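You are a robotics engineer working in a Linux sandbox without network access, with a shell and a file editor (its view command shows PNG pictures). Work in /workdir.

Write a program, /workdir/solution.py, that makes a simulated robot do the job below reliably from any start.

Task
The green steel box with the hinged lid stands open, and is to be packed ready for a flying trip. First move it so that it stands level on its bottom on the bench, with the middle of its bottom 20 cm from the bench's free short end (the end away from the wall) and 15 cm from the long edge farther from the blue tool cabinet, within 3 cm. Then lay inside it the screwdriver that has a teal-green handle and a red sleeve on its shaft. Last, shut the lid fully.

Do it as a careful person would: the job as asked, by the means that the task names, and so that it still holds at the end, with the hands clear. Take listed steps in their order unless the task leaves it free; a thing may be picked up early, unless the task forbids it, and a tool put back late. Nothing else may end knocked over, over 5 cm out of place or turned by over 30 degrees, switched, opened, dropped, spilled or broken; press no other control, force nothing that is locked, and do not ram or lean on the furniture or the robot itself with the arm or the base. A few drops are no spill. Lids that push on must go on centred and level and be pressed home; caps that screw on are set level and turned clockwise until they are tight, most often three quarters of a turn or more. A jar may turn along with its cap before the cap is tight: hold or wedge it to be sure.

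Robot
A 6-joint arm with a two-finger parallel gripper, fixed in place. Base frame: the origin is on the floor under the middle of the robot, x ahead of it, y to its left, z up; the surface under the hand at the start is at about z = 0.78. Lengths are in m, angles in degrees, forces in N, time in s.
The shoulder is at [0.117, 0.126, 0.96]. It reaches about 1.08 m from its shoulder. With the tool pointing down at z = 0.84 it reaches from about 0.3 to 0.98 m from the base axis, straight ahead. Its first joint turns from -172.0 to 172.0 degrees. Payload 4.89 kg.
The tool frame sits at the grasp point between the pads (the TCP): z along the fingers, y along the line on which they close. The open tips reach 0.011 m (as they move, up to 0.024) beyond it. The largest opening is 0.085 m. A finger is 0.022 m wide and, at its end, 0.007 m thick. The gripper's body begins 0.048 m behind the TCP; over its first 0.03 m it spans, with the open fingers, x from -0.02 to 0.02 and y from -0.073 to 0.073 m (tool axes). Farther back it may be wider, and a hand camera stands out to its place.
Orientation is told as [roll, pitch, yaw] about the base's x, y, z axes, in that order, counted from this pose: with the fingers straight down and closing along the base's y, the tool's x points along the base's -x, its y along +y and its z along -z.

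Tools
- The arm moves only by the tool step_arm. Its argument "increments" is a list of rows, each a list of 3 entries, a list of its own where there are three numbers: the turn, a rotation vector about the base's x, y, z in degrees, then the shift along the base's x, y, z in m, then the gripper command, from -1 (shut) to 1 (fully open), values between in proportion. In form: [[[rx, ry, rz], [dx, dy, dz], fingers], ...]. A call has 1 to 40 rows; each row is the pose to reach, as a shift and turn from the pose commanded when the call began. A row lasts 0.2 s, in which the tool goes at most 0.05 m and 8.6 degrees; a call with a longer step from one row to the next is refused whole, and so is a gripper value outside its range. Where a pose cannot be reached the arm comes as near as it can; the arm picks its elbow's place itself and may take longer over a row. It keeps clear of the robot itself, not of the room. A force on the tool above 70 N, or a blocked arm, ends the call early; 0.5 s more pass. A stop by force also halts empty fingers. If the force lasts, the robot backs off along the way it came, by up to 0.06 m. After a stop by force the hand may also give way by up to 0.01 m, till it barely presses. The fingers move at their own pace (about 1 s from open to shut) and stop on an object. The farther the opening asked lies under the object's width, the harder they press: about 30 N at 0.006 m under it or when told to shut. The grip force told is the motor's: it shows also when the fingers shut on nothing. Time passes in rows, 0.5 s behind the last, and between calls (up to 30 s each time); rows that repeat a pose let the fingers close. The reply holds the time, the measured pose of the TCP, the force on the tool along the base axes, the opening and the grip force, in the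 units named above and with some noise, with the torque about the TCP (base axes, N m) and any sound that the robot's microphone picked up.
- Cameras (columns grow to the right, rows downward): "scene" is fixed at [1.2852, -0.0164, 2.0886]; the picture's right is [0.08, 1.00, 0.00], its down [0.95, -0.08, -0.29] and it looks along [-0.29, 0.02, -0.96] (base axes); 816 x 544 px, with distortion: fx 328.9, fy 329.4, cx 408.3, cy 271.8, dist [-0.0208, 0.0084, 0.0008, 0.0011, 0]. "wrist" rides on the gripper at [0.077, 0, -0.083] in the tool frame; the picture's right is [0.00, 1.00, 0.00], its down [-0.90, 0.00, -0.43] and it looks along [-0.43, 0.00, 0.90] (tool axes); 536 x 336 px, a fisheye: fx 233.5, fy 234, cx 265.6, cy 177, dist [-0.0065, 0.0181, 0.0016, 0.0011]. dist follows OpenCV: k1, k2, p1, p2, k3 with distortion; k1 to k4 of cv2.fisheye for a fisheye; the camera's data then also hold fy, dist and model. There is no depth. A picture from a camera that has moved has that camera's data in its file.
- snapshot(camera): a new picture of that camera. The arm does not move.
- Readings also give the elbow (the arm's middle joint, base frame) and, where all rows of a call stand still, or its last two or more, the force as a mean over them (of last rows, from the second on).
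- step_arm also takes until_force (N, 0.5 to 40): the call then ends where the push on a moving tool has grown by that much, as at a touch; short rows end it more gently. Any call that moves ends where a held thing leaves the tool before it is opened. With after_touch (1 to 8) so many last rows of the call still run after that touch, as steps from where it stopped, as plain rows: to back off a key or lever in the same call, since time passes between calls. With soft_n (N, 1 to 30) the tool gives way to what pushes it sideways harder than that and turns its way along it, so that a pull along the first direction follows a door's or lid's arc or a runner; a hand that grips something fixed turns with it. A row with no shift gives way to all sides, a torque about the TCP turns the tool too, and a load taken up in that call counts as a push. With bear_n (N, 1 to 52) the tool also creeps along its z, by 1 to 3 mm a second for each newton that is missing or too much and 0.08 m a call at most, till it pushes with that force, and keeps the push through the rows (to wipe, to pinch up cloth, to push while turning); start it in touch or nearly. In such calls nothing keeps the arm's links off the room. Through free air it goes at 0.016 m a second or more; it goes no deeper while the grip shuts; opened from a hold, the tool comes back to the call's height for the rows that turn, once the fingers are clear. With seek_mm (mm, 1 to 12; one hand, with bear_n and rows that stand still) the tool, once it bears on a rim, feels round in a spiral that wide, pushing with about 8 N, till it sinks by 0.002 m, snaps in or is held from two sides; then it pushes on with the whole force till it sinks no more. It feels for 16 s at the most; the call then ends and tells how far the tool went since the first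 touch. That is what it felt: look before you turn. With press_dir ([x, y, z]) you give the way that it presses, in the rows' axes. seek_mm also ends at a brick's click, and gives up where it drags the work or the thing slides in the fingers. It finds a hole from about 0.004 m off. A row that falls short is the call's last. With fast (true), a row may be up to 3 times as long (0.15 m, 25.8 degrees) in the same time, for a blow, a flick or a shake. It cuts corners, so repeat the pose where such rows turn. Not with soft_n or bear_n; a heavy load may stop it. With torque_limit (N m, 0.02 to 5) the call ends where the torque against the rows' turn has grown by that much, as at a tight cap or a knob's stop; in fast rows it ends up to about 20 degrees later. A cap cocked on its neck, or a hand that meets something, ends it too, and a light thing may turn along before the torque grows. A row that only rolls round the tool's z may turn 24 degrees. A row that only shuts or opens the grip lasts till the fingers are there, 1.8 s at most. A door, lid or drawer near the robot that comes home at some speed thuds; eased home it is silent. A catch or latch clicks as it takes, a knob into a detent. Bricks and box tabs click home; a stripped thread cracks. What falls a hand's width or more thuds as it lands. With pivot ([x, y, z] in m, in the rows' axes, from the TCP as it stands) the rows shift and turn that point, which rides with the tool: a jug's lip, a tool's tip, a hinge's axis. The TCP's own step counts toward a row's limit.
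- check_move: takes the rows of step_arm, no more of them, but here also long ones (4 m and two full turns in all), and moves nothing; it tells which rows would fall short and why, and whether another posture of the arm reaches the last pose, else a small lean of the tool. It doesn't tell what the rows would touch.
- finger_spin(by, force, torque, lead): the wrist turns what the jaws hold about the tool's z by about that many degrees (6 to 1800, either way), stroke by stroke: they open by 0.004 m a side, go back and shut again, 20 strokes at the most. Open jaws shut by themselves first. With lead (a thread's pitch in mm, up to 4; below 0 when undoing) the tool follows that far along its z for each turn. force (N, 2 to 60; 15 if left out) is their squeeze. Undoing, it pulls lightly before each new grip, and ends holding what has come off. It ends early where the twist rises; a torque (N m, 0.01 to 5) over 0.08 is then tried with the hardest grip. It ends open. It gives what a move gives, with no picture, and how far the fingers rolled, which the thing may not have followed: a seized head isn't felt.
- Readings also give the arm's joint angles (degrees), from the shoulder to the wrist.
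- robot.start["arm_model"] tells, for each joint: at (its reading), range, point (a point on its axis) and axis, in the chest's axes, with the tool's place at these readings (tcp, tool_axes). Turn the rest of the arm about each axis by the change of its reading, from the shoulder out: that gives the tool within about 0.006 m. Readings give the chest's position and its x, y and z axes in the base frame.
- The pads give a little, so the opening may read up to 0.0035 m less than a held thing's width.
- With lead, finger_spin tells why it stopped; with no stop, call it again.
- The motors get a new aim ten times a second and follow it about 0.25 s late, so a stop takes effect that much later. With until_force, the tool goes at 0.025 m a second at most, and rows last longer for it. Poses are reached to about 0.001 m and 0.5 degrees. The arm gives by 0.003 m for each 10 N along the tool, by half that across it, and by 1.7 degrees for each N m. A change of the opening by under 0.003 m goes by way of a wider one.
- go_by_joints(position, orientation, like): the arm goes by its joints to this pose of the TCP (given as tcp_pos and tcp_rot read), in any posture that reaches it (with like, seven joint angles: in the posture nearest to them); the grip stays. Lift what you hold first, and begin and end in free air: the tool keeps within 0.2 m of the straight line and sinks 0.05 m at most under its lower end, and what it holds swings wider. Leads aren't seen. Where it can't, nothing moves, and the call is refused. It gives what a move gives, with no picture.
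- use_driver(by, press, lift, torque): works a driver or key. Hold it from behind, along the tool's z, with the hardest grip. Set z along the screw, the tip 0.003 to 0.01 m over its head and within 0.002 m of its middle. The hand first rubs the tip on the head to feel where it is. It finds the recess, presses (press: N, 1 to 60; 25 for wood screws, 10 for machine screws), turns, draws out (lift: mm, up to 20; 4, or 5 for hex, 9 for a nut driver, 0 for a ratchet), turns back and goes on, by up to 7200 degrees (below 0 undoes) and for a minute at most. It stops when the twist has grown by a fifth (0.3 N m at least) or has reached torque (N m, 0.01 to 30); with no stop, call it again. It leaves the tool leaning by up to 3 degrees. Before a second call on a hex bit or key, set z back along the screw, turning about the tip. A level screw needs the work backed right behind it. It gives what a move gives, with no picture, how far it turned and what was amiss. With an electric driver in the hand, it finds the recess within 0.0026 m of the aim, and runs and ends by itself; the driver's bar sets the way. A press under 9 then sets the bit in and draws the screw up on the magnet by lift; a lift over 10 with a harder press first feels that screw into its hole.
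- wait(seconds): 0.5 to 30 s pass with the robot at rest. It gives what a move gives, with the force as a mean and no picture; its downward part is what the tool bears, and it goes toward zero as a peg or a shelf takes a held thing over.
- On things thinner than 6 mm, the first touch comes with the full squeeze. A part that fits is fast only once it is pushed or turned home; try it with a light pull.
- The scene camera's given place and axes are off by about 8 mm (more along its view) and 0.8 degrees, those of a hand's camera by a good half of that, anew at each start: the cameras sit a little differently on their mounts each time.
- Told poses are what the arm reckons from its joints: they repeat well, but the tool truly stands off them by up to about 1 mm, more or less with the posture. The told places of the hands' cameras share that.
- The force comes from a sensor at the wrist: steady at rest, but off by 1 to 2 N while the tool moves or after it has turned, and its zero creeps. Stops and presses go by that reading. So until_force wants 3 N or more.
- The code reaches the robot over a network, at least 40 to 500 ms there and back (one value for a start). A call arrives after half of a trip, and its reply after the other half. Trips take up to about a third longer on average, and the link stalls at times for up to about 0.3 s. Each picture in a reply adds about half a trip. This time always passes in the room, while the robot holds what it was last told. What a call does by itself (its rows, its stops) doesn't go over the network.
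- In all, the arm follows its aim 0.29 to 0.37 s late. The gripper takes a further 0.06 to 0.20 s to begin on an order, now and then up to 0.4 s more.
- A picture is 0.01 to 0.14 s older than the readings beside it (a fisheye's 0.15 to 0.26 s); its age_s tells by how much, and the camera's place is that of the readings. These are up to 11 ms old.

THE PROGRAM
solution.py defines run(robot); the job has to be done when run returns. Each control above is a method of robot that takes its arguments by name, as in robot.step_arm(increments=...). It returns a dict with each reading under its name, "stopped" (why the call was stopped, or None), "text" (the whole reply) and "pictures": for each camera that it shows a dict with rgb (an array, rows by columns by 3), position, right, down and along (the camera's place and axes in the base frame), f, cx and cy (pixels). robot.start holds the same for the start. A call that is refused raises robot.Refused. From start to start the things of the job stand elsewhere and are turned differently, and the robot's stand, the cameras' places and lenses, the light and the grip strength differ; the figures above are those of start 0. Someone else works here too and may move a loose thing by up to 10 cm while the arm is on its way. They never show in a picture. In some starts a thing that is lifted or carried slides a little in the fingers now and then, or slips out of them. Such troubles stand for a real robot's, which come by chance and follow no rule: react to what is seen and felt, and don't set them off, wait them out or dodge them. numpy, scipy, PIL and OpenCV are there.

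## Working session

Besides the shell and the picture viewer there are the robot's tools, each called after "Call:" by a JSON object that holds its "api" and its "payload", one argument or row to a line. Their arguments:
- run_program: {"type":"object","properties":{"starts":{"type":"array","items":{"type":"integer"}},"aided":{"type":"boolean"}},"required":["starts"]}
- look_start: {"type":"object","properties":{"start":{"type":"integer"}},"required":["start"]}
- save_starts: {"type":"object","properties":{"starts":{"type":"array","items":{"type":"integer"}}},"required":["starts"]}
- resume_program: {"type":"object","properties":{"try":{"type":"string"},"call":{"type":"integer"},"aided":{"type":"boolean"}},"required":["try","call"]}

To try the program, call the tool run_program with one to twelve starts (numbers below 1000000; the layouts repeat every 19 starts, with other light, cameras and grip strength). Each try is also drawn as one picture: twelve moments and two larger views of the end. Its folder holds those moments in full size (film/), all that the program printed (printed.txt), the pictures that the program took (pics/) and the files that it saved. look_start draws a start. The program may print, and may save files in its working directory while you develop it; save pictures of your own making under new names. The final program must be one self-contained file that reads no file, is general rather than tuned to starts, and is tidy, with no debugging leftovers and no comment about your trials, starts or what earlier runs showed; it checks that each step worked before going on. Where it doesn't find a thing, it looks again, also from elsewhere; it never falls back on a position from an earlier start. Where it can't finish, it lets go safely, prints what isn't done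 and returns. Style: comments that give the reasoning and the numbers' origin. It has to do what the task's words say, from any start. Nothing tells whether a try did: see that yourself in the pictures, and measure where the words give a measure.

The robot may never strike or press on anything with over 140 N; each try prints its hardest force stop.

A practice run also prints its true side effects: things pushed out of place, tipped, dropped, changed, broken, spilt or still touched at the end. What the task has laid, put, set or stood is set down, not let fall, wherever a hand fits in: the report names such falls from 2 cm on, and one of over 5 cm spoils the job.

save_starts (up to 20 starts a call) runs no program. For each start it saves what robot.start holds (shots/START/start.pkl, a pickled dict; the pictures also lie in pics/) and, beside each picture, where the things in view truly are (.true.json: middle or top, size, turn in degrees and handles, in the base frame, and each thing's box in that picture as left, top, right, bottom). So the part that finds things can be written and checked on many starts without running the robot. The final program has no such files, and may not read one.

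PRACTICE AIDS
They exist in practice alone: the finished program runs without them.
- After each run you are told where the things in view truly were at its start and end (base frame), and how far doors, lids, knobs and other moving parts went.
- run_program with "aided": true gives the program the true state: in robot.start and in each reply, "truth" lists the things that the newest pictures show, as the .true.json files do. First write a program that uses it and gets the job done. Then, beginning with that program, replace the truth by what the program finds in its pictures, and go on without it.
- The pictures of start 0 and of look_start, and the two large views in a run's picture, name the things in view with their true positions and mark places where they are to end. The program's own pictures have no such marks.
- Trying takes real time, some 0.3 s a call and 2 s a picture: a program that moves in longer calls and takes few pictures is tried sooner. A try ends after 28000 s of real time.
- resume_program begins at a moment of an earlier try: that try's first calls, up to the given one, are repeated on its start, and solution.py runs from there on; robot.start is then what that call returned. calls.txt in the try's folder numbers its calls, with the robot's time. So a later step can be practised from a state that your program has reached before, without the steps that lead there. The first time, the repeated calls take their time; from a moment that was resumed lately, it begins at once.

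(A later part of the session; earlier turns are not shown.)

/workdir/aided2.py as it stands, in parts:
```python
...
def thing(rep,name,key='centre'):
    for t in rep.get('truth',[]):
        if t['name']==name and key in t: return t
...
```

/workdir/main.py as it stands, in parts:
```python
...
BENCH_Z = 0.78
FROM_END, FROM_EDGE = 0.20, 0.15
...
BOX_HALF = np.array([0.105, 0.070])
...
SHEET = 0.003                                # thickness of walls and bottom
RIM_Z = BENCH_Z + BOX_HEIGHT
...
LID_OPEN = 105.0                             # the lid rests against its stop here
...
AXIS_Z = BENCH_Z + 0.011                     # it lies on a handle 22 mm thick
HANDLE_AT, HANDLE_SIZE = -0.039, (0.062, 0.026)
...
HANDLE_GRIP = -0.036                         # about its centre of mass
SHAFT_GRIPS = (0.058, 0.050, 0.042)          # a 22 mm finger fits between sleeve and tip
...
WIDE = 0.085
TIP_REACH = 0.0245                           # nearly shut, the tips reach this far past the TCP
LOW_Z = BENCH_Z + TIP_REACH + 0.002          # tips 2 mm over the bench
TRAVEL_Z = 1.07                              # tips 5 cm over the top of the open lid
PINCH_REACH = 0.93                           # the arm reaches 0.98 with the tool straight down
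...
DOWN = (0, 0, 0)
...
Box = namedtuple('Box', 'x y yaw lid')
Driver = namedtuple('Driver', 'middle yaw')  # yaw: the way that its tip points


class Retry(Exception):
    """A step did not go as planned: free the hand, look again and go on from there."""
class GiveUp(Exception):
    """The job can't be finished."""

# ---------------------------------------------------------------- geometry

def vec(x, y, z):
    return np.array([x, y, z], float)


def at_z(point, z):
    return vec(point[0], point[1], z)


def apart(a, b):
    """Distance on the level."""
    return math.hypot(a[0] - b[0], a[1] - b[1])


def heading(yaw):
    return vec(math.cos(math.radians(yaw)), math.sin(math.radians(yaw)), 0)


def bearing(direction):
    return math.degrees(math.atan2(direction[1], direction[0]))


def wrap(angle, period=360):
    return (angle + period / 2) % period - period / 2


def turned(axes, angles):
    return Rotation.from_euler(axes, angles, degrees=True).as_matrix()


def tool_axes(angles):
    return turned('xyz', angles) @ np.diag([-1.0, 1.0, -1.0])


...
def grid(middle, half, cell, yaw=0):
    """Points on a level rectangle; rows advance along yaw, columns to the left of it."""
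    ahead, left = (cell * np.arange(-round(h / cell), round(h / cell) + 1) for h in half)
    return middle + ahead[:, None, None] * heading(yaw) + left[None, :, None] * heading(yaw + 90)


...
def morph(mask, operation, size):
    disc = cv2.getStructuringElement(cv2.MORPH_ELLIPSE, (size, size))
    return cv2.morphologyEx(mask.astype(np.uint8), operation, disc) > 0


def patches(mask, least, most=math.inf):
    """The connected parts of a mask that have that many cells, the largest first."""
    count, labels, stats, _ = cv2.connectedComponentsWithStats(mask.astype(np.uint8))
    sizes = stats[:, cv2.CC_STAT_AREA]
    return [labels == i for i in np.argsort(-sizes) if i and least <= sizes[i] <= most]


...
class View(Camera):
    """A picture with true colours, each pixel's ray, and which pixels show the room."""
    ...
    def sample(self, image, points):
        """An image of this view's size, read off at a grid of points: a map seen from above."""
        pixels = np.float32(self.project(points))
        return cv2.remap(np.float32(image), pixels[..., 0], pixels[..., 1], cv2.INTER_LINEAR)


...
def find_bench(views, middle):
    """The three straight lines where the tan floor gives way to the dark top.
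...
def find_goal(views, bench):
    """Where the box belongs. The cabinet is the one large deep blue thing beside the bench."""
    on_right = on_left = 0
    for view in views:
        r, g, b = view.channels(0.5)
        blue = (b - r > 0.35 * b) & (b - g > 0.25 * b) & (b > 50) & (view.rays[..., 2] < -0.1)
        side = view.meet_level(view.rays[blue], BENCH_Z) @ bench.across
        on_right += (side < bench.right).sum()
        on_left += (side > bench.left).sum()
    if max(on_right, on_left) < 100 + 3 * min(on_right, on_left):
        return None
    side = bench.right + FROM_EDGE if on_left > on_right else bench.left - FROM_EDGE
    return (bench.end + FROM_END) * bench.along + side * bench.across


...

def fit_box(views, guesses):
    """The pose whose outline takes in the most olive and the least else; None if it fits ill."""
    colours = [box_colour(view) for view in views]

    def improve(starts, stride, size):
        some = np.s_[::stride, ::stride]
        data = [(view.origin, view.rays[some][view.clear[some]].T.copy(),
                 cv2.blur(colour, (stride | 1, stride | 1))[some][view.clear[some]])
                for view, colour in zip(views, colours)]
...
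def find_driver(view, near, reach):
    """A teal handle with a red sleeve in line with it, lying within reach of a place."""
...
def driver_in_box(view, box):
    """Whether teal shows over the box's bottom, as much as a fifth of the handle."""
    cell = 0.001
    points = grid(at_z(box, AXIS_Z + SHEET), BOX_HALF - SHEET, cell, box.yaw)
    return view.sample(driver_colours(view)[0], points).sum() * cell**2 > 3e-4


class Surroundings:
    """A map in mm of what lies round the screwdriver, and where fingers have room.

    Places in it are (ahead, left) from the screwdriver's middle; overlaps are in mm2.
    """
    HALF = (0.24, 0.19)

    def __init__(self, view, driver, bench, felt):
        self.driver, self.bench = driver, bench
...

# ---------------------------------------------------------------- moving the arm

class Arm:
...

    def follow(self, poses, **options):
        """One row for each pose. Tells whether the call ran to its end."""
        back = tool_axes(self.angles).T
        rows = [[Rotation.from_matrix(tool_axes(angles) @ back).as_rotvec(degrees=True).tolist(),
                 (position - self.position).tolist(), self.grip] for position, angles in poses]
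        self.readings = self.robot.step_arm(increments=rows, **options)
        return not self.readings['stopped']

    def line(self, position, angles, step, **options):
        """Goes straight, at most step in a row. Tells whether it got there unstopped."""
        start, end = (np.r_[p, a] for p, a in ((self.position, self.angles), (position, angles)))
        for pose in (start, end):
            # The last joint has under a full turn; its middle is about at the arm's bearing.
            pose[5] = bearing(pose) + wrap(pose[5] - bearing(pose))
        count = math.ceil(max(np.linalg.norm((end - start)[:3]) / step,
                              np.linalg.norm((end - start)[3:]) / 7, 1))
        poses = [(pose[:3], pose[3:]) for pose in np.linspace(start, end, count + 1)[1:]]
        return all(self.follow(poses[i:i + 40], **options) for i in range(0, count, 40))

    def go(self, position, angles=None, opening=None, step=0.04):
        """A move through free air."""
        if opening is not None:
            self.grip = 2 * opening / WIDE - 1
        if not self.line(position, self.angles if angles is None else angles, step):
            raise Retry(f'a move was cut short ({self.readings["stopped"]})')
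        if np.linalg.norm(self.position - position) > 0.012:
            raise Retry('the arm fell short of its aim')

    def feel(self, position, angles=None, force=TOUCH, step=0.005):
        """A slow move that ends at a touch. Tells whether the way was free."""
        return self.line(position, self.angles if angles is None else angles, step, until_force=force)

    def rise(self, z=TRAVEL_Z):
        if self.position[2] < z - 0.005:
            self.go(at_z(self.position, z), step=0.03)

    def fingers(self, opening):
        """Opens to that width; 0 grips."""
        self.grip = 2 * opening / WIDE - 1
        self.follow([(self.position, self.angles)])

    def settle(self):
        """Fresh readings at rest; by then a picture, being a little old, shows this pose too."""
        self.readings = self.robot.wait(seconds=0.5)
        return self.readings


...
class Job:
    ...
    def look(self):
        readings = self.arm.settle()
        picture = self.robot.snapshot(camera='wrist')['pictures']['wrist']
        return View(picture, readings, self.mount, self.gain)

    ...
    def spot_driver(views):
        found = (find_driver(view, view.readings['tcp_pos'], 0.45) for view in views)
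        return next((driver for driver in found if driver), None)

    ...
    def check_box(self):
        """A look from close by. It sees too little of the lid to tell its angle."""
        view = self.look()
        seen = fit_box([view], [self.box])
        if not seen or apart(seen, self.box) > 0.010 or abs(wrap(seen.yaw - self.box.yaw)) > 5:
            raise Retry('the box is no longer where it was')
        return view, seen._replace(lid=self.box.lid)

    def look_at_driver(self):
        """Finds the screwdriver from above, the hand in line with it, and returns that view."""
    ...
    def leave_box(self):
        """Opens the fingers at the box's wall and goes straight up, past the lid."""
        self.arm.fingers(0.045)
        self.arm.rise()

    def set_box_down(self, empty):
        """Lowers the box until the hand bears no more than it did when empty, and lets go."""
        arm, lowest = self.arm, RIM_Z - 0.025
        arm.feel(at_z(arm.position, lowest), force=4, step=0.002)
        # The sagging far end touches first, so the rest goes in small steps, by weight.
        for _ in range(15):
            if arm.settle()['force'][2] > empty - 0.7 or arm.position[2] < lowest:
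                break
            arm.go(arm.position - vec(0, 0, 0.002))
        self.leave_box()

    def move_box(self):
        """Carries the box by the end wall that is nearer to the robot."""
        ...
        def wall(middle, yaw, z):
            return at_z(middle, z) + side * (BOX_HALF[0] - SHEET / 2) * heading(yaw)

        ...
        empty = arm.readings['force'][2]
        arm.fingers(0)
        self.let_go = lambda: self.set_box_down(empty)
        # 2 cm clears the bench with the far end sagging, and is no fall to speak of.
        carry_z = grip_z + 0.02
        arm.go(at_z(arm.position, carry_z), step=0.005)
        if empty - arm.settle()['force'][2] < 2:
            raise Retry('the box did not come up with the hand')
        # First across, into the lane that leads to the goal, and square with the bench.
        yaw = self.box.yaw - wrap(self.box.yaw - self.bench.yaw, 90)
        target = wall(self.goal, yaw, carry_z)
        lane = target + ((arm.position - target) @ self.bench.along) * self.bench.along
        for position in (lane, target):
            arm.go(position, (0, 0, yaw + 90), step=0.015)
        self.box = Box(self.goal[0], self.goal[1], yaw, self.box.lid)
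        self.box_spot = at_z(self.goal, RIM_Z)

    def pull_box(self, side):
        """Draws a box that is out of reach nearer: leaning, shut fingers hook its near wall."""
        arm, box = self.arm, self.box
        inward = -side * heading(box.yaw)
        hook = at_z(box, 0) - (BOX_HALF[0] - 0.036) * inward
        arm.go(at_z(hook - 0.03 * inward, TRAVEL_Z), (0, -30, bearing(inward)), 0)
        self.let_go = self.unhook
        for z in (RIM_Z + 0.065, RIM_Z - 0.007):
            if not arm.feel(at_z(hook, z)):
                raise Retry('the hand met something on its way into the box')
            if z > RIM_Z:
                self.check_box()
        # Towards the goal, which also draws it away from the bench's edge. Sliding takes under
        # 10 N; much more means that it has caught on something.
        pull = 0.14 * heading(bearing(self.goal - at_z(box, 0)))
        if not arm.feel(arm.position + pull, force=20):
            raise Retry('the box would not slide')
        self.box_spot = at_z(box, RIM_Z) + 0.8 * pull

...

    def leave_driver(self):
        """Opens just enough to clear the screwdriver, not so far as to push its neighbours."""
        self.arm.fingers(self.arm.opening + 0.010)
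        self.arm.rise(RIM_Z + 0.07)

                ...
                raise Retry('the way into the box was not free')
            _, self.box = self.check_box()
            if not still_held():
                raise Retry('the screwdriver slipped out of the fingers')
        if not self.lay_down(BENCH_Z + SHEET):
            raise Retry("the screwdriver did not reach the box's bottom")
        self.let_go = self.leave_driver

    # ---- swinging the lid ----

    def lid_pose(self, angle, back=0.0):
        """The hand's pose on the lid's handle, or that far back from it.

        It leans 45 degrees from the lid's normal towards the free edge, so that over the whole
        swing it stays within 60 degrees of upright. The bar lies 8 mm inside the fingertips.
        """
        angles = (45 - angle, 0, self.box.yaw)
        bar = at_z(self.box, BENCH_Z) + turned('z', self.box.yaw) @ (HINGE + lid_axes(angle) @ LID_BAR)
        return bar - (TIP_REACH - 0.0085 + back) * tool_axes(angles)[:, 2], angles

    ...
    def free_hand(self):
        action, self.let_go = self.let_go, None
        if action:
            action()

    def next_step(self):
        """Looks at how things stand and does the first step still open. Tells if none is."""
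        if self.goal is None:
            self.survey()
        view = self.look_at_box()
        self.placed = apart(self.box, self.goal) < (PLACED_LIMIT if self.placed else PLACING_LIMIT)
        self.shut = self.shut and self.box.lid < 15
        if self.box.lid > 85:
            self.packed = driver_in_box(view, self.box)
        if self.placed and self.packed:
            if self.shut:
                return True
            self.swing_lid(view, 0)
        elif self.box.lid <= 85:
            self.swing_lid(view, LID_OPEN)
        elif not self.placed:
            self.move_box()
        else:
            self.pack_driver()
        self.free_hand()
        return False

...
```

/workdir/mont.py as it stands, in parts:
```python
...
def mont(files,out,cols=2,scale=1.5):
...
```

View /workdir/runs/011_start2/film.png

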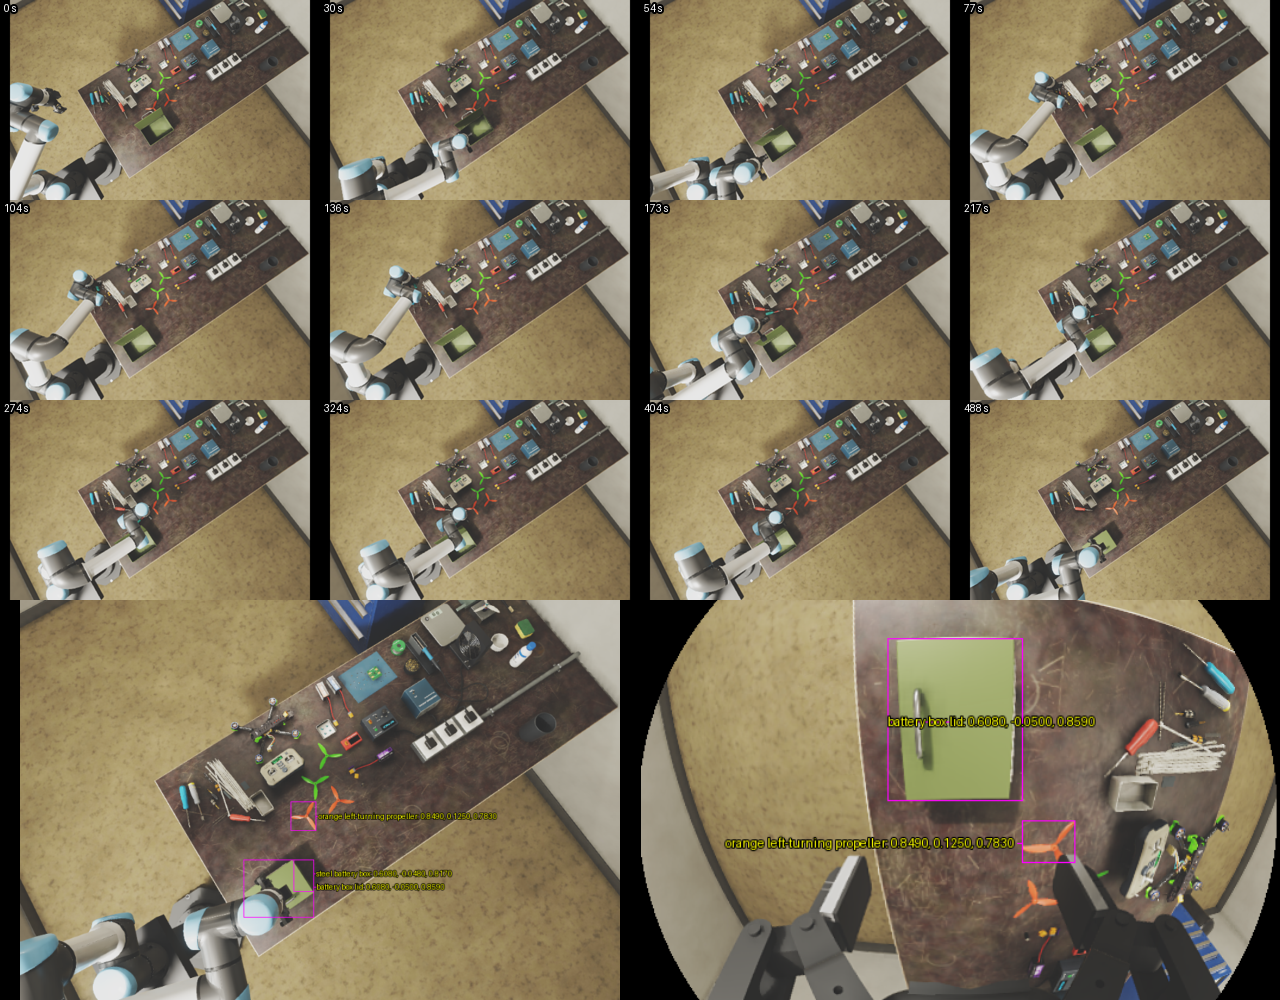

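```bash
cd /workdir && cp main.py main_v1.py && python3 - <<'E'
s=open('main.py').read()
def cut(a,b,new):
    global s
    i=s.index(a); j=s.index(b,i); s=s[:i]+new+s[j:]
def rep(a,b):
    global s
    assert s.count(a)==1,(a,s.count(a)); s=s.replace(a,b)

rep('''LOW_Z = BENCH_Z + TIP_REACH + 0.002          # tips 2 mm over the bench
''','')
rep('''def turned(axes, angles):''','''def within_wrist(yaw, position):
    """The last joint has under a full turn. Its middle is about at the bearing of the hand."""
    return bearing(position) + wrap(yaw - bearing(position))


def turned(axes, angles):''')

# goal
rep('''    """Where the box belongs. The cabinet is the one large deep blue thing beside the bench."""
''','''    """Where the box belongs. The cabinet is the one large deep blue thing beside the bench.

    The task leaves the box's heading free. It is set with its hinge to the near edge, so that it
    opens towards the tools and the screwdriver need not be lifted high over the lid.
    """
''')
cut("    side = bench.right + FROM_EDGE if","\n\n# ------",'''    side, turn = (bench.right + FROM_EDGE, 180) if on_left > on_right else (bench.left - FROM_EDGE, 0)
    middle = (bench.end + FROM_END) * bench.along + side * bench.across
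    return Box(middle[0], middle[1], bench.yaw + turn, LID_OPEN)
''')
rep('''def fit_box(views, guesses):''','''def gap_to_box(points, box):
    """Level distance from the box. The open lid and its handle add 7 cm on the hinge's side."""
    local = (points - at_z(box, 0)) @ turned('z', box.yaw)
    outside = abs(local[..., :2] - [0, 0.035]) - BOX_HALF - [0, 0.035]
    return np.linalg.norm(np.maximum(outside, 0), axis=-1)


def fit_box(views, guesses):''')

cut("class Surroundings:","# ---------------------------------------------------------------- moving the arm",'''# ---------------------------------------------------------------- room on the bench

def map_things(view, points, driver, bench):
    """On a grid: 1 where anything but the screwdriver lies, 0 on bare bench, 0.3 where unseen."""
    cell = apart(points[0, 0], points[0, 1])
    # Things have sharp outlines, of 12 grey levels a pixel and more. Glare and shadows are soft,
    # and opening the picture takes out the thin bright scratches.
    plain = cv2.GaussianBlur(cv2.morphologyEx(view.rgb, cv2.MORPH_OPEN, np.ones((3, 3))), (0, 0), 1.1)
    slope = np.hypot(*np.gradient(plain, axis=(0, 1))).max(-1)
    labels = cv2.connectedComponents(np.uint8(slope > 7))[1]
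    outlines = view.sample(np.isin(labels, labels[slope > 12]), points) > 0.5
    seen = view.sample(morph(view.clear, cv2.MORPH_ERODE, 9), points) > 0.5
    on_bench = bench.depth(points) > 0.012
    local = abs((points - driver.middle) @ turned('z', driver.yaw) - vec(HANDLE_AT, 0, 0))[..., :2]
    blur = 5 * cell
    itself = (local < np.divide(HANDLE_SIZE, 2) + blur).all(-1) | (local < [0.11 + blur, 0.003 + blur]).all(-1)
    things = morph(outlines & seen & on_bench & ~itself, cv2.MORPH_CLOSE, round(0.016 / cell) | 1)
    for hollow in patches(~things, 1, 12e-4 / cell**2):    # the plain tops of thick things
        things |= hollow
    return np.float32(morph(things, cv2.MORPH_ERODE, 3) & ~itself) + 0.3 * np.float32(on_bench & ~seen)


class Surroundings:
    """What lies round the screwdriver, and where that leaves room for the hand.

    Places are (ahead, left) from the screwdriver's middle; overlaps with things are in mm2.
    """
    HALF = (0.24, 0.19)

    def __init__(self, view, driver, bench, box, felt):
        self.driver, self.bench, self.box = driver, bench, box
        points = grid(at_z(driver.middle, BENCH_Z + 0.005), self.HALF, 0.001, driver.yaw)
        self.things = map_things(view, points, driver, bench)
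        self.things[gap_to_box(points, box) == 0] = 1
        for spot in felt:
            self.things[np.linalg.norm((points - spot)[..., :2], axis=-1) < 0.010] = 1
        self.sums = cv2.integral(self.things)

    def place(self, ahead, left):
        return self.driver.middle + ahead * heading(self.driver.yaw) + left * heading(self.driver.yaw + 90)

    def under(self, ahead, left, size):
        """The overlap with a rectangle of that length and width."""
        rows, columns = (np.clip(np.round(1000 * (half + middle + np.array([-0.5, 0.5]) * extent)),
                                 0, 2000 * half).astype(int)
                         for half, middle, extent in zip(self.HALF, (ahead, left), size))
        return np.diff(np.diff(self.sums[np.ix_(rows, columns)], axis=0), axis=1).item()

    def upright_fits(self, ahead, left):
        """At the height of the box's rim the hand spans 22 mm along and 70 mm to each side."""
        middle = np.linspace(self.place(ahead, left - 0.048), self.place(ahead, left + 0.048), 5)
        return gap_to_box(middle, self.box).min() > 0.022

    def beside_handle(self, ahead=0.0, left=0.0, spare=0.0):
        """Open fingers at the handle take up 12 to 34 mm on each side of its axis."""
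        if not self.upright_fits(HANDLE_GRIP + ahead, left):
            return math.inf
        return sum(self.under(HANDLE_GRIP + ahead, left + side, (0.026 + 2 * spare, 0.022 + 2 * spare))
                   for side in (-0.023, 0.023))

    def shaft_grip(self):
        """Where fingers on the shaft have the most room, and how the hand must lean there."""
        at = min(SHAFT_GRIPS, key=lambda at: self.under(at, 0, (0.026, 0.050)))
        if self.upright_fits(at, 0):
            return Grip(at, 0)
        # The hand's flank slopes by 28 degrees, so leaning that much it stands flush with a wall.
        right, left = (gap_to_box(self.place(at, side), self.box) for side in (-0.03, 0.03))
        return Grip(at, 28 if right > left else -28)

    def best_slide(self):
        """The shift, by the shaft, that frees the handle best, and what is then in the way."""
        at, options = self.shaft_grip().at, [(math.inf, math.inf, None)]
        for ahead in np.arange(-0.12, 0.131, 0.01):
            for left in np.arange(-0.08, 0.081, 0.005):
                # The weight is in the handle, which has to stay well on the bench.
                if self.bench.depth(self.place(HANDLE_AT + ahead, left)) < 0.05:
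                    continue
                on_way = max(self.under(at + part * ahead, part * left, (0.026, 0.036))
                             + self.under(HANDLE_AT + part * ahead, part * left, HANDLE_SIZE)
                             for part in np.linspace(0.1, 1, 10))
                overlap = on_way + self.beside_handle(ahead, left)
                # Among free places one with room to spare is better, and then a near one.
                rank = overlap + 0.2 * self.beside_handle(ahead, left, 0.008) + 200 * math.hypot(ahead, left)
                options.append((rank, overlap, self.place(ahead, left) - self.driver.middle))
        _, overlap, shift = min(options, key=lambda option: option[0])
        return shift, overlap


def plan_route(view, driver, bench, box, start, end):
    """A corner for the way between two poses (x, y, yaw) of the screwdriver's handle.

    It keeps its heading up to the corner and turns after it. The way is chosen to lead over bare
    bench and clear of the edges, where a slip does no harm. None if the box bars every way.
    """
    cell = 0.002
    points = grid(at_z((start + end) / 2, BENCH_Z + 0.005), (0.45, 0.45), cell)
    # A short fall ends within 2 or 3 cm; one off the bench can't be made good.
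    harm = map_things(view, points, driver, bench) + 3 * (bench.depth(points) < 0.05)
    harm = cv2.GaussianBlur(np.float32(harm), (0, 0), 0.015 / cell)

    def harm_at(places):
        cells = np.clip(np.round((places - points[0, 0]) / cell).astype(int), 0, len(harm) - 1)
        return harm[cells[..., 0], cells[..., 1]]

    corners = points[25:-25:10, 25:-25:10].reshape(-1, 3).copy()
    corners[:, 2] = start[2]
    cost = np.zeros(len(corners))
    for a, b in ((start, corners), (corners, end)):
        poses = np.linspace(a + 0 * b, b, 40)
        turn = np.radians(poses[..., 2])
        handle = poses * [1, 1, 0]
        shaft = handle + 0.09 * np.stack([np.cos(turn), np.sin(turn), 0 * turn], -1)
        length = np.linalg.norm((b - a) * [1, 1, 0.001], axis=-1)    # a degree is like a millimetre
        cost += length * (harm_at(handle) + 0.3 * harm_at(shaft) + 0.05).mean(0)
        cost[np.minimum(gap_to_box(handle, box) - 0.025, gap_to_box(shaft, box) - 0.002).min(0) < 0] = np.inf
    return corners[cost.argmin()] if np.isfinite(cost.min()) else None


''')
rep('''Driver = namedtuple('Driver', 'middle yaw')  # yaw: the way that its tip points
''','''Driver = namedtuple('Driver', 'middle yaw')  # yaw: the way that its tip points
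Grip = namedtuple('Grip', 'at lean')         # where along the screwdriver; the hand's roll about it
''')

cut("    def follow(self, poses","    def go(self",'''    def follow(self, poses, **options):
        """One row for each pose, 40 to a call. Tells whether they all ran."""
        for first in range(0, len(poses), 40):
            back = tool_axes(self.angles).T
            rows = [[Rotation.from_matrix(tool_axes(angles) @ back).as_rotvec(degrees=True).tolist(),
                     (position - self.position).tolist(), self.grip]
                    for position, angles in poses[first:first + 40]]
            self.readings = self.robot.step_arm(increments=rows, **options)
            if self.readings['stopped']:
                return False
        return True

    def line(self, position, angles, step, **options):
        """Goes straight, at most step and 7 degrees in a row. Tells whether it got there."""
        start, end = (np.r_[p, a[:2], within_wrist(a[2], p)]
                      for p, a in ((self.position, self.angles), (position, angles)))
        count = math.ceil(max(np.linalg.norm((end - start)[:3]) / step,
                              np.linalg.norm((end - start)[3:]) / 7, 1))
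        return self.follow([(pose[:3], pose[3:]) for pose in np.linspace(start, end, count + 1)[1:]],
                           **options)

''')
cut("    def fingers(self","    def settle(self",'''    def fingers(self, opening):
        """Opens to that width; 0 grips."""
        self.grip = 2 * opening / WIDE - 1
        # Word of a thing that has slipped out can come late and cut this call short.
        if not self.follow([(self.position, self.angles)]):
            self.follow([(self.position, self.angles)])

''')

cut("        # First across, into the lane","    def pull_box",'''        # Across into the lane that leads to the goal, along it, and round about its own middle.
        yaw, last_yaw = (within_wrist(box.yaw + 90, box) - 90 for box in (self.box, self.goal))
        lane = at_z(self.goal, 0) + (at_z(self.box, 0) - at_z(self.goal, 0)) @ self.bench.along * self.bench.along
        for middle in (lane, self.goal):
            arm.go(wall(middle, yaw, carry_z), step=0.015)
        turn = np.linspace(yaw, last_yaw, math.ceil(abs(last_yaw - yaw) / 5) + 2)[1:]
        if not arm.follow([(wall(self.goal, yaw, carry_z), (0, 0, yaw + 90)) for yaw in turn]):
            raise Retry('the box did not turn with the hand')
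        self.free_hand()
        self.box, self.box_spot = self.goal._replace(lid=self.box.lid), at_z(self.goal, RIM_Z)

''')
rep('''            arm.go(arm.position - vec(0, 0, 0.002))
        self.leave_box()
''','''            arm.go(arm.position - vec(0, 0, 0.002))
        self.box_spot = arm.position
        self.leave_box()
''')
rep('''        arm, lowest = self.arm, RIM_Z - 0.025
        arm.feel(at_z(arm.position, lowest), force=4, step=0.002)
        # The sagging far end touches first, so the rest goes in small steps, by weight.
        for _ in range(15):
            if arm.settle()['force'][2] > empty - 0.7 or arm.position[2] < lowest:
                break
            arm.go(arm.position - vec(0, 0, 0.002))
''','''        arm, lowest = self.arm, RIM_Z - 0.025
        # The sagging far end touches first, so the last of the way goes in small steps, by weight.
        for step in range(15):
            if arm.settle()['force'][2] > empty - 0.7 or arm.position[2] < lowest:
                break
            arm.feel(arm.position - vec(0, 0, 0.002 if step else 0.012), force=8, step=0.002)
''')
rep("pull = 0.14 * heading(bearing(self.goal - at_z(box, 0)))","pull = 0.14 * heading(bearing(at_z(self.goal, 0) - at_z(box, 0)))")

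cut("    def leave_driver(self):","    # ---- swinging the lid ----",'''    def draw_back(self):
        """Takes the hand back along its fingers, to over the height of the box's rim."""
        arm = self.arm
        lean = tool_axes(arm.angles)[:, 2]
        arm.go(arm.position + lean * max(RIM_Z + 0.07 - arm.position[2], 0) / lean[2], step=0.03)

    def leave_driver(self):
        """Opens just enough to clear the screwdriver, not so far as to push its neighbours."""
        self.arm.fingers(self.arm.opening + 0.010)
        self.draw_back()

    def grip_driver(self, grip):
        """Comes down and grips the screwdriver. Tells whether that worked."""
        arm = self.arm
        width, least = (0.022, 0.015) if grip.at == HANDLE_GRIP else (0.0035, 0.001)
        # Upright, tips that pass the axis by 9 mm stay 2 mm over the bench. Leaning, the lower
        # finger comes down to it at 4 mm, and only if it is opened less.
        depth, opening = (0.004, width + 0.010) if grip.lean else (0.009, width + 0.015)

        def pose(back):
            angles = (grip.lean, 0, self.driver.yaw)
            axis = self.driver.middle + grip.at * heading(self.driver.yaw)
            return axis - (TIP_REACH - depth + back) * tool_axes(angles)[:, 2], angles

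        position, angles = pose(0.10)
        arm.go(at_z(position, arm.position[2]), angles, opening)
        self.let_go = self.draw_back
        for back, step in ((0.045, 0.005), (0.0, 0.003)):
            if back and grip.lean:
                arm.feel(position)
            arm.feel(*pose(back), step=step)
            short = arm.position[2] - pose(back)[0][2]
            before, seen = self.driver, find_driver(self.look(), self.driver.middle, 0.12)
            # At the grip itself the fingers may hide it, or put it in the dark.
            self.driver = seen or before
            if ((back and not seen) or apart(self.driver.middle, before.middle) > 0.008
                    or abs(wrap(self.driver.yaw - before.yaw)) > 6):
                print('The screwdriver is no longer where it was.')
                return False
            if short > depth / 2:
                print('The hand came down on something beside the screwdriver.')
                self.felt += [arm.position + side * (opening / 2 + 0.006) * heading(before.yaw + 90)
                              for side in (-1, 1)]
                return False
        arm.fingers(0)
        self.let_go = self.leave_driver
        if least < arm.settle()['opening'] < width + 0.006:
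            return True
        print('The fingers did not close on the screwdriver.')
        return False

    def pick_driver(self):
        """Grips the screwdriver for carrying, and returns that grip.

        Held by the handle it stays level. Where its neighbours leave no room for fingers there,
        it is first drawn out by its shaft, and only if that can't be done carried by the shaft.
        """
        arm, slides = self.arm, 0
        for _ in range(8):
            view = self.look_at_driver()
            room = Surroundings(view, self.driver, self.bench, self.box, self.felt)
            grip, shift = Grip(HANDLE_GRIP, 0), None
            # Up to 60 mm2 is the blur of outlines; up to twice that a finger only brushes a thing.
            if room.beside_handle() > 60:
                slide, overlap = room.best_slide()
                if room.beside_handle() > 120:
                    grip = room.shaft_grip()
                if grip.lean or (slides < 3 and overlap < min(120, room.beside_handle() - 40)):
                    grip, shift = room.shaft_grip(), slide
            if self.grip_driver(grip):
                if shift is None and not grip.lean:
                    return grip
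                if shift is not None:
                    slides += 1
                    start = arm.position
                    arm.feel(start + shift, force=8)
                    self.driver = self.driver._replace(middle=self.driver.middle + arm.position - start)
            self.free_hand()
        raise GiveUp('the screwdriver could not be picked up')

    def lay_down(self, floor):
        """Lowers the held screwdriver until something bears it. Tells whether that is the floor."""
        arm, lying = self.arm, floor + TIP_REACH + 0.002
        if arm.position[2] > lying + 0.015:
            arm.feel(at_z(arm.position, lying + 0.015))
        for _ in range(2):
            arm.feel(at_z(arm.position, lying - 0.005), force=4, step=0.002)
            if arm.position[2] < lying + 0.008:
                return True
        return False

    def pack_driver(self):
        """Carries the screwdriver to the box, low over the bench, and lays it on the bottom."""
        arm = self.arm
        between = (at_z(self.box, 1.12) + at_z(self.driver.middle if self.driver else self.box, 1.12)) / 2
        arm.go(between + vec(0.03, 0, 0), DOWN, WIDE)
        overview = self.look()
        lay = self.driver = self.spot_driver([overview]) or self.driver
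        grip = self.pick_driver()
        held = arm.opening
        # 3 cm clears tools that lie flat. Held by the shaft, the handle hangs up to 4 cm lower.
        droop = 0.0 if grip.at == HANDLE_GRIP else 0.04
        low_z = arm.position[2] + 0.03 + droop
        high_z = RIM_Z + TIP_REACH + 0.012 + droop

        def pose(front, z):
            """Lengthwise in the middle of the box, or that far out over its front wall."""
            yaw = wrap(self.box.yaw, 180)
            return at_z(self.box, z) + grip.at * heading(yaw) - front * heading(self.box.yaw + 90), (0, 0, yaw)

        def check_held():
            if arm.settle()['opening'] < held / 2:
                raise Retry('the screwdriver slipped out of the fingers')

        def put_down():
            """Outside the box, so that the box can be seen to first."""
            if arm.settle()['opening'] > held / 2:
                if gap_to_box(arm.position, self.box) < 0.03:
                    arm.rise(high_z)
                    arm.go(*pose(gate, arm.position[2]))
                self.lay_down(BENCH_Z)
                self.driver = Driver(at_z(arm.position, AXIS_Z) - grip.at * heading(arm.angles[2]), arm.angles[2])
            self.leave_driver()

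        # It stops short of the box by half the hand's width, for a last look before it goes in.
        gate = BOX_HALF[1] + 0.075
        start, end = (np.r_[(p + (HANDLE_GRIP - grip.at) * heading(a[2]))[:2], within_wrist(a[2], p)]
                      for p, a in ((arm.position, arm.angles), pose(gate, 0)))
        corner = plan_route(overview, lay or self.driver, self.bench, self.box, start, end)
        self.let_go = put_down
        arm.go(at_z(arm.position, low_z), step=0.005)
        check_held()
        if corner is None:
            arm.rise(TRAVEL_Z + droop)
            arm.go(*pose(gate, TRAVEL_Z + droop), step=0.02)
            arm.feel(*pose(gate, low_z))
        else:
            arm.go(at_z(corner, low_z) + (grip.at - HANDLE_GRIP) * heading(corner[2]), step=0.02)
            arm.go(*pose(gate, low_z), step=0.02)
        _, self.box = self.check_box()
        check_held()
        arm.go(*pose(gate, high_z), step=0.025)
        arm.go(*pose(0, high_z), step=0.03)
        if not self.lay_down(BENCH_Z + SHEET):
            raise Retry("the screwdriver did not reach the box's bottom")
        self.let_go = self.leave_driver

''')
rep('''        angles = (45 - angle, 0, self.box.yaw)
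''','''        yaw = wrap(self.box.yaw, 180)              # the camera on the robot's side
        angles = ((45 - angle) * (heading(yaw) @ heading(self.box.yaw)), 0, yaw)
''')
rep('''        self.shut = self.shut and self.box.lid < 15
        if self.box.lid > 85:
            self.packed = driver_in_box(view, self.box)
''','''        self.shut = self.shut and self.box.lid < 15
        if self.box.lid > 85:
            self.packed = driver_in_box(view, self.box)
        facing = abs(wrap(self.box.yaw - self.goal.yaw)) < 20
''')
rep("        elif not self.placed:\n","        elif not (self.placed and facing):\n")
open('main.py','w').write(s)
E
cat > t8.py <<'E'
from main import *; from lg import *
import time
np.set_printoptions(suppress=True,linewidth=200); ims=[]
for r in ['011_start1','011_start2','011_start4','011_start5','011_start6','010_start3']:
  Ls=L(r); mid=vec(.627,.213,BENCH_Z); m,g=Ls[-1]['mount'],Ls[-1]['gain']; W=lambda l:View(l['pic'],l['read'],m,g); V=[W(l) for l in Ls[:3]]
  b=find_bench(V,mid); goal=find_goal(V,b)
  l=[l for l in Ls if l['tag'].endswith('look_at_driver')][0]; v=W(l); d=find_driver(v,l['read']['tcp_pos'],.2); t=time.time(); s=Surroundings(v,d,b,goal,[]); sh,ov=s.best_slide()
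  print(r,round(s.beside_handle()),s.shaft_grip(),(sh@turned('z',d.yaw)).round(3),round(ov),round(time.time()-t,1))
  st=np.r_[(d.middle+sh+HANDLE_GRIP*heading(d.yaw))[:2],d.yaw]; en=np.array([goal.x-.036,goal.y+.145,0]); t=time.time(); c=plan_route(V[1],d,b,goal,st,en); print(c.round(3),round(time.time()-t,1))
  P=grid(at_z((st+en)/2,.785),(.25,.4),.002); im=np.uint8(np.clip(V[1].sample(V[1].rgb,P),0,255))[...,::-1].copy(); mp=map_things(V[1],P,d,b); im[...,0]=np.maximum(im[...,0],mp*255)
  cv2.polylines(im,[np.int32((np.array([st,c,en])[:,:2]-P[0,0,:2])/.002)[:,::-1].copy()],False,(0,255,255)); ims.append(im)
mont(ims,'pics/m.png',3,1.5)
E
python3 t8.py
```

```text
011_start1 471 Grip(at=0.058, lean=0) [0.11  0.005 0.   ] 0 0.6
[ 0.477  0.236 77.287] 0.1
011_start2 427 Grip(at=0.058, lean=0) [0.11  0.005 0.   ] 0 0.6
[ 0.507  0.198 76.703] 0.1
011_start4 451 Grip(at=0.058, lean=0) [0.1   0.005 0.   ] 0 0.6
[ 0.527  0.282 77.062] 0.1
011_start5 404 Grip(at=0.058, lean=0) [0.11  0.005 0.   ] 0 0.6
[ 0.477  0.236 76.993] 0.1
011_start6 404 Grip(at=0.058, lean=0) [0.11  0.005 0.   ] 0 0.6
[ 0.527  0.236 76.974] 0.1
010_start3 445 Grip(at=0.058, lean=0) [0.11  0.005 0.   ] 0 0.6
[ 0.508  0.215 76.76 ] 0.1
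```

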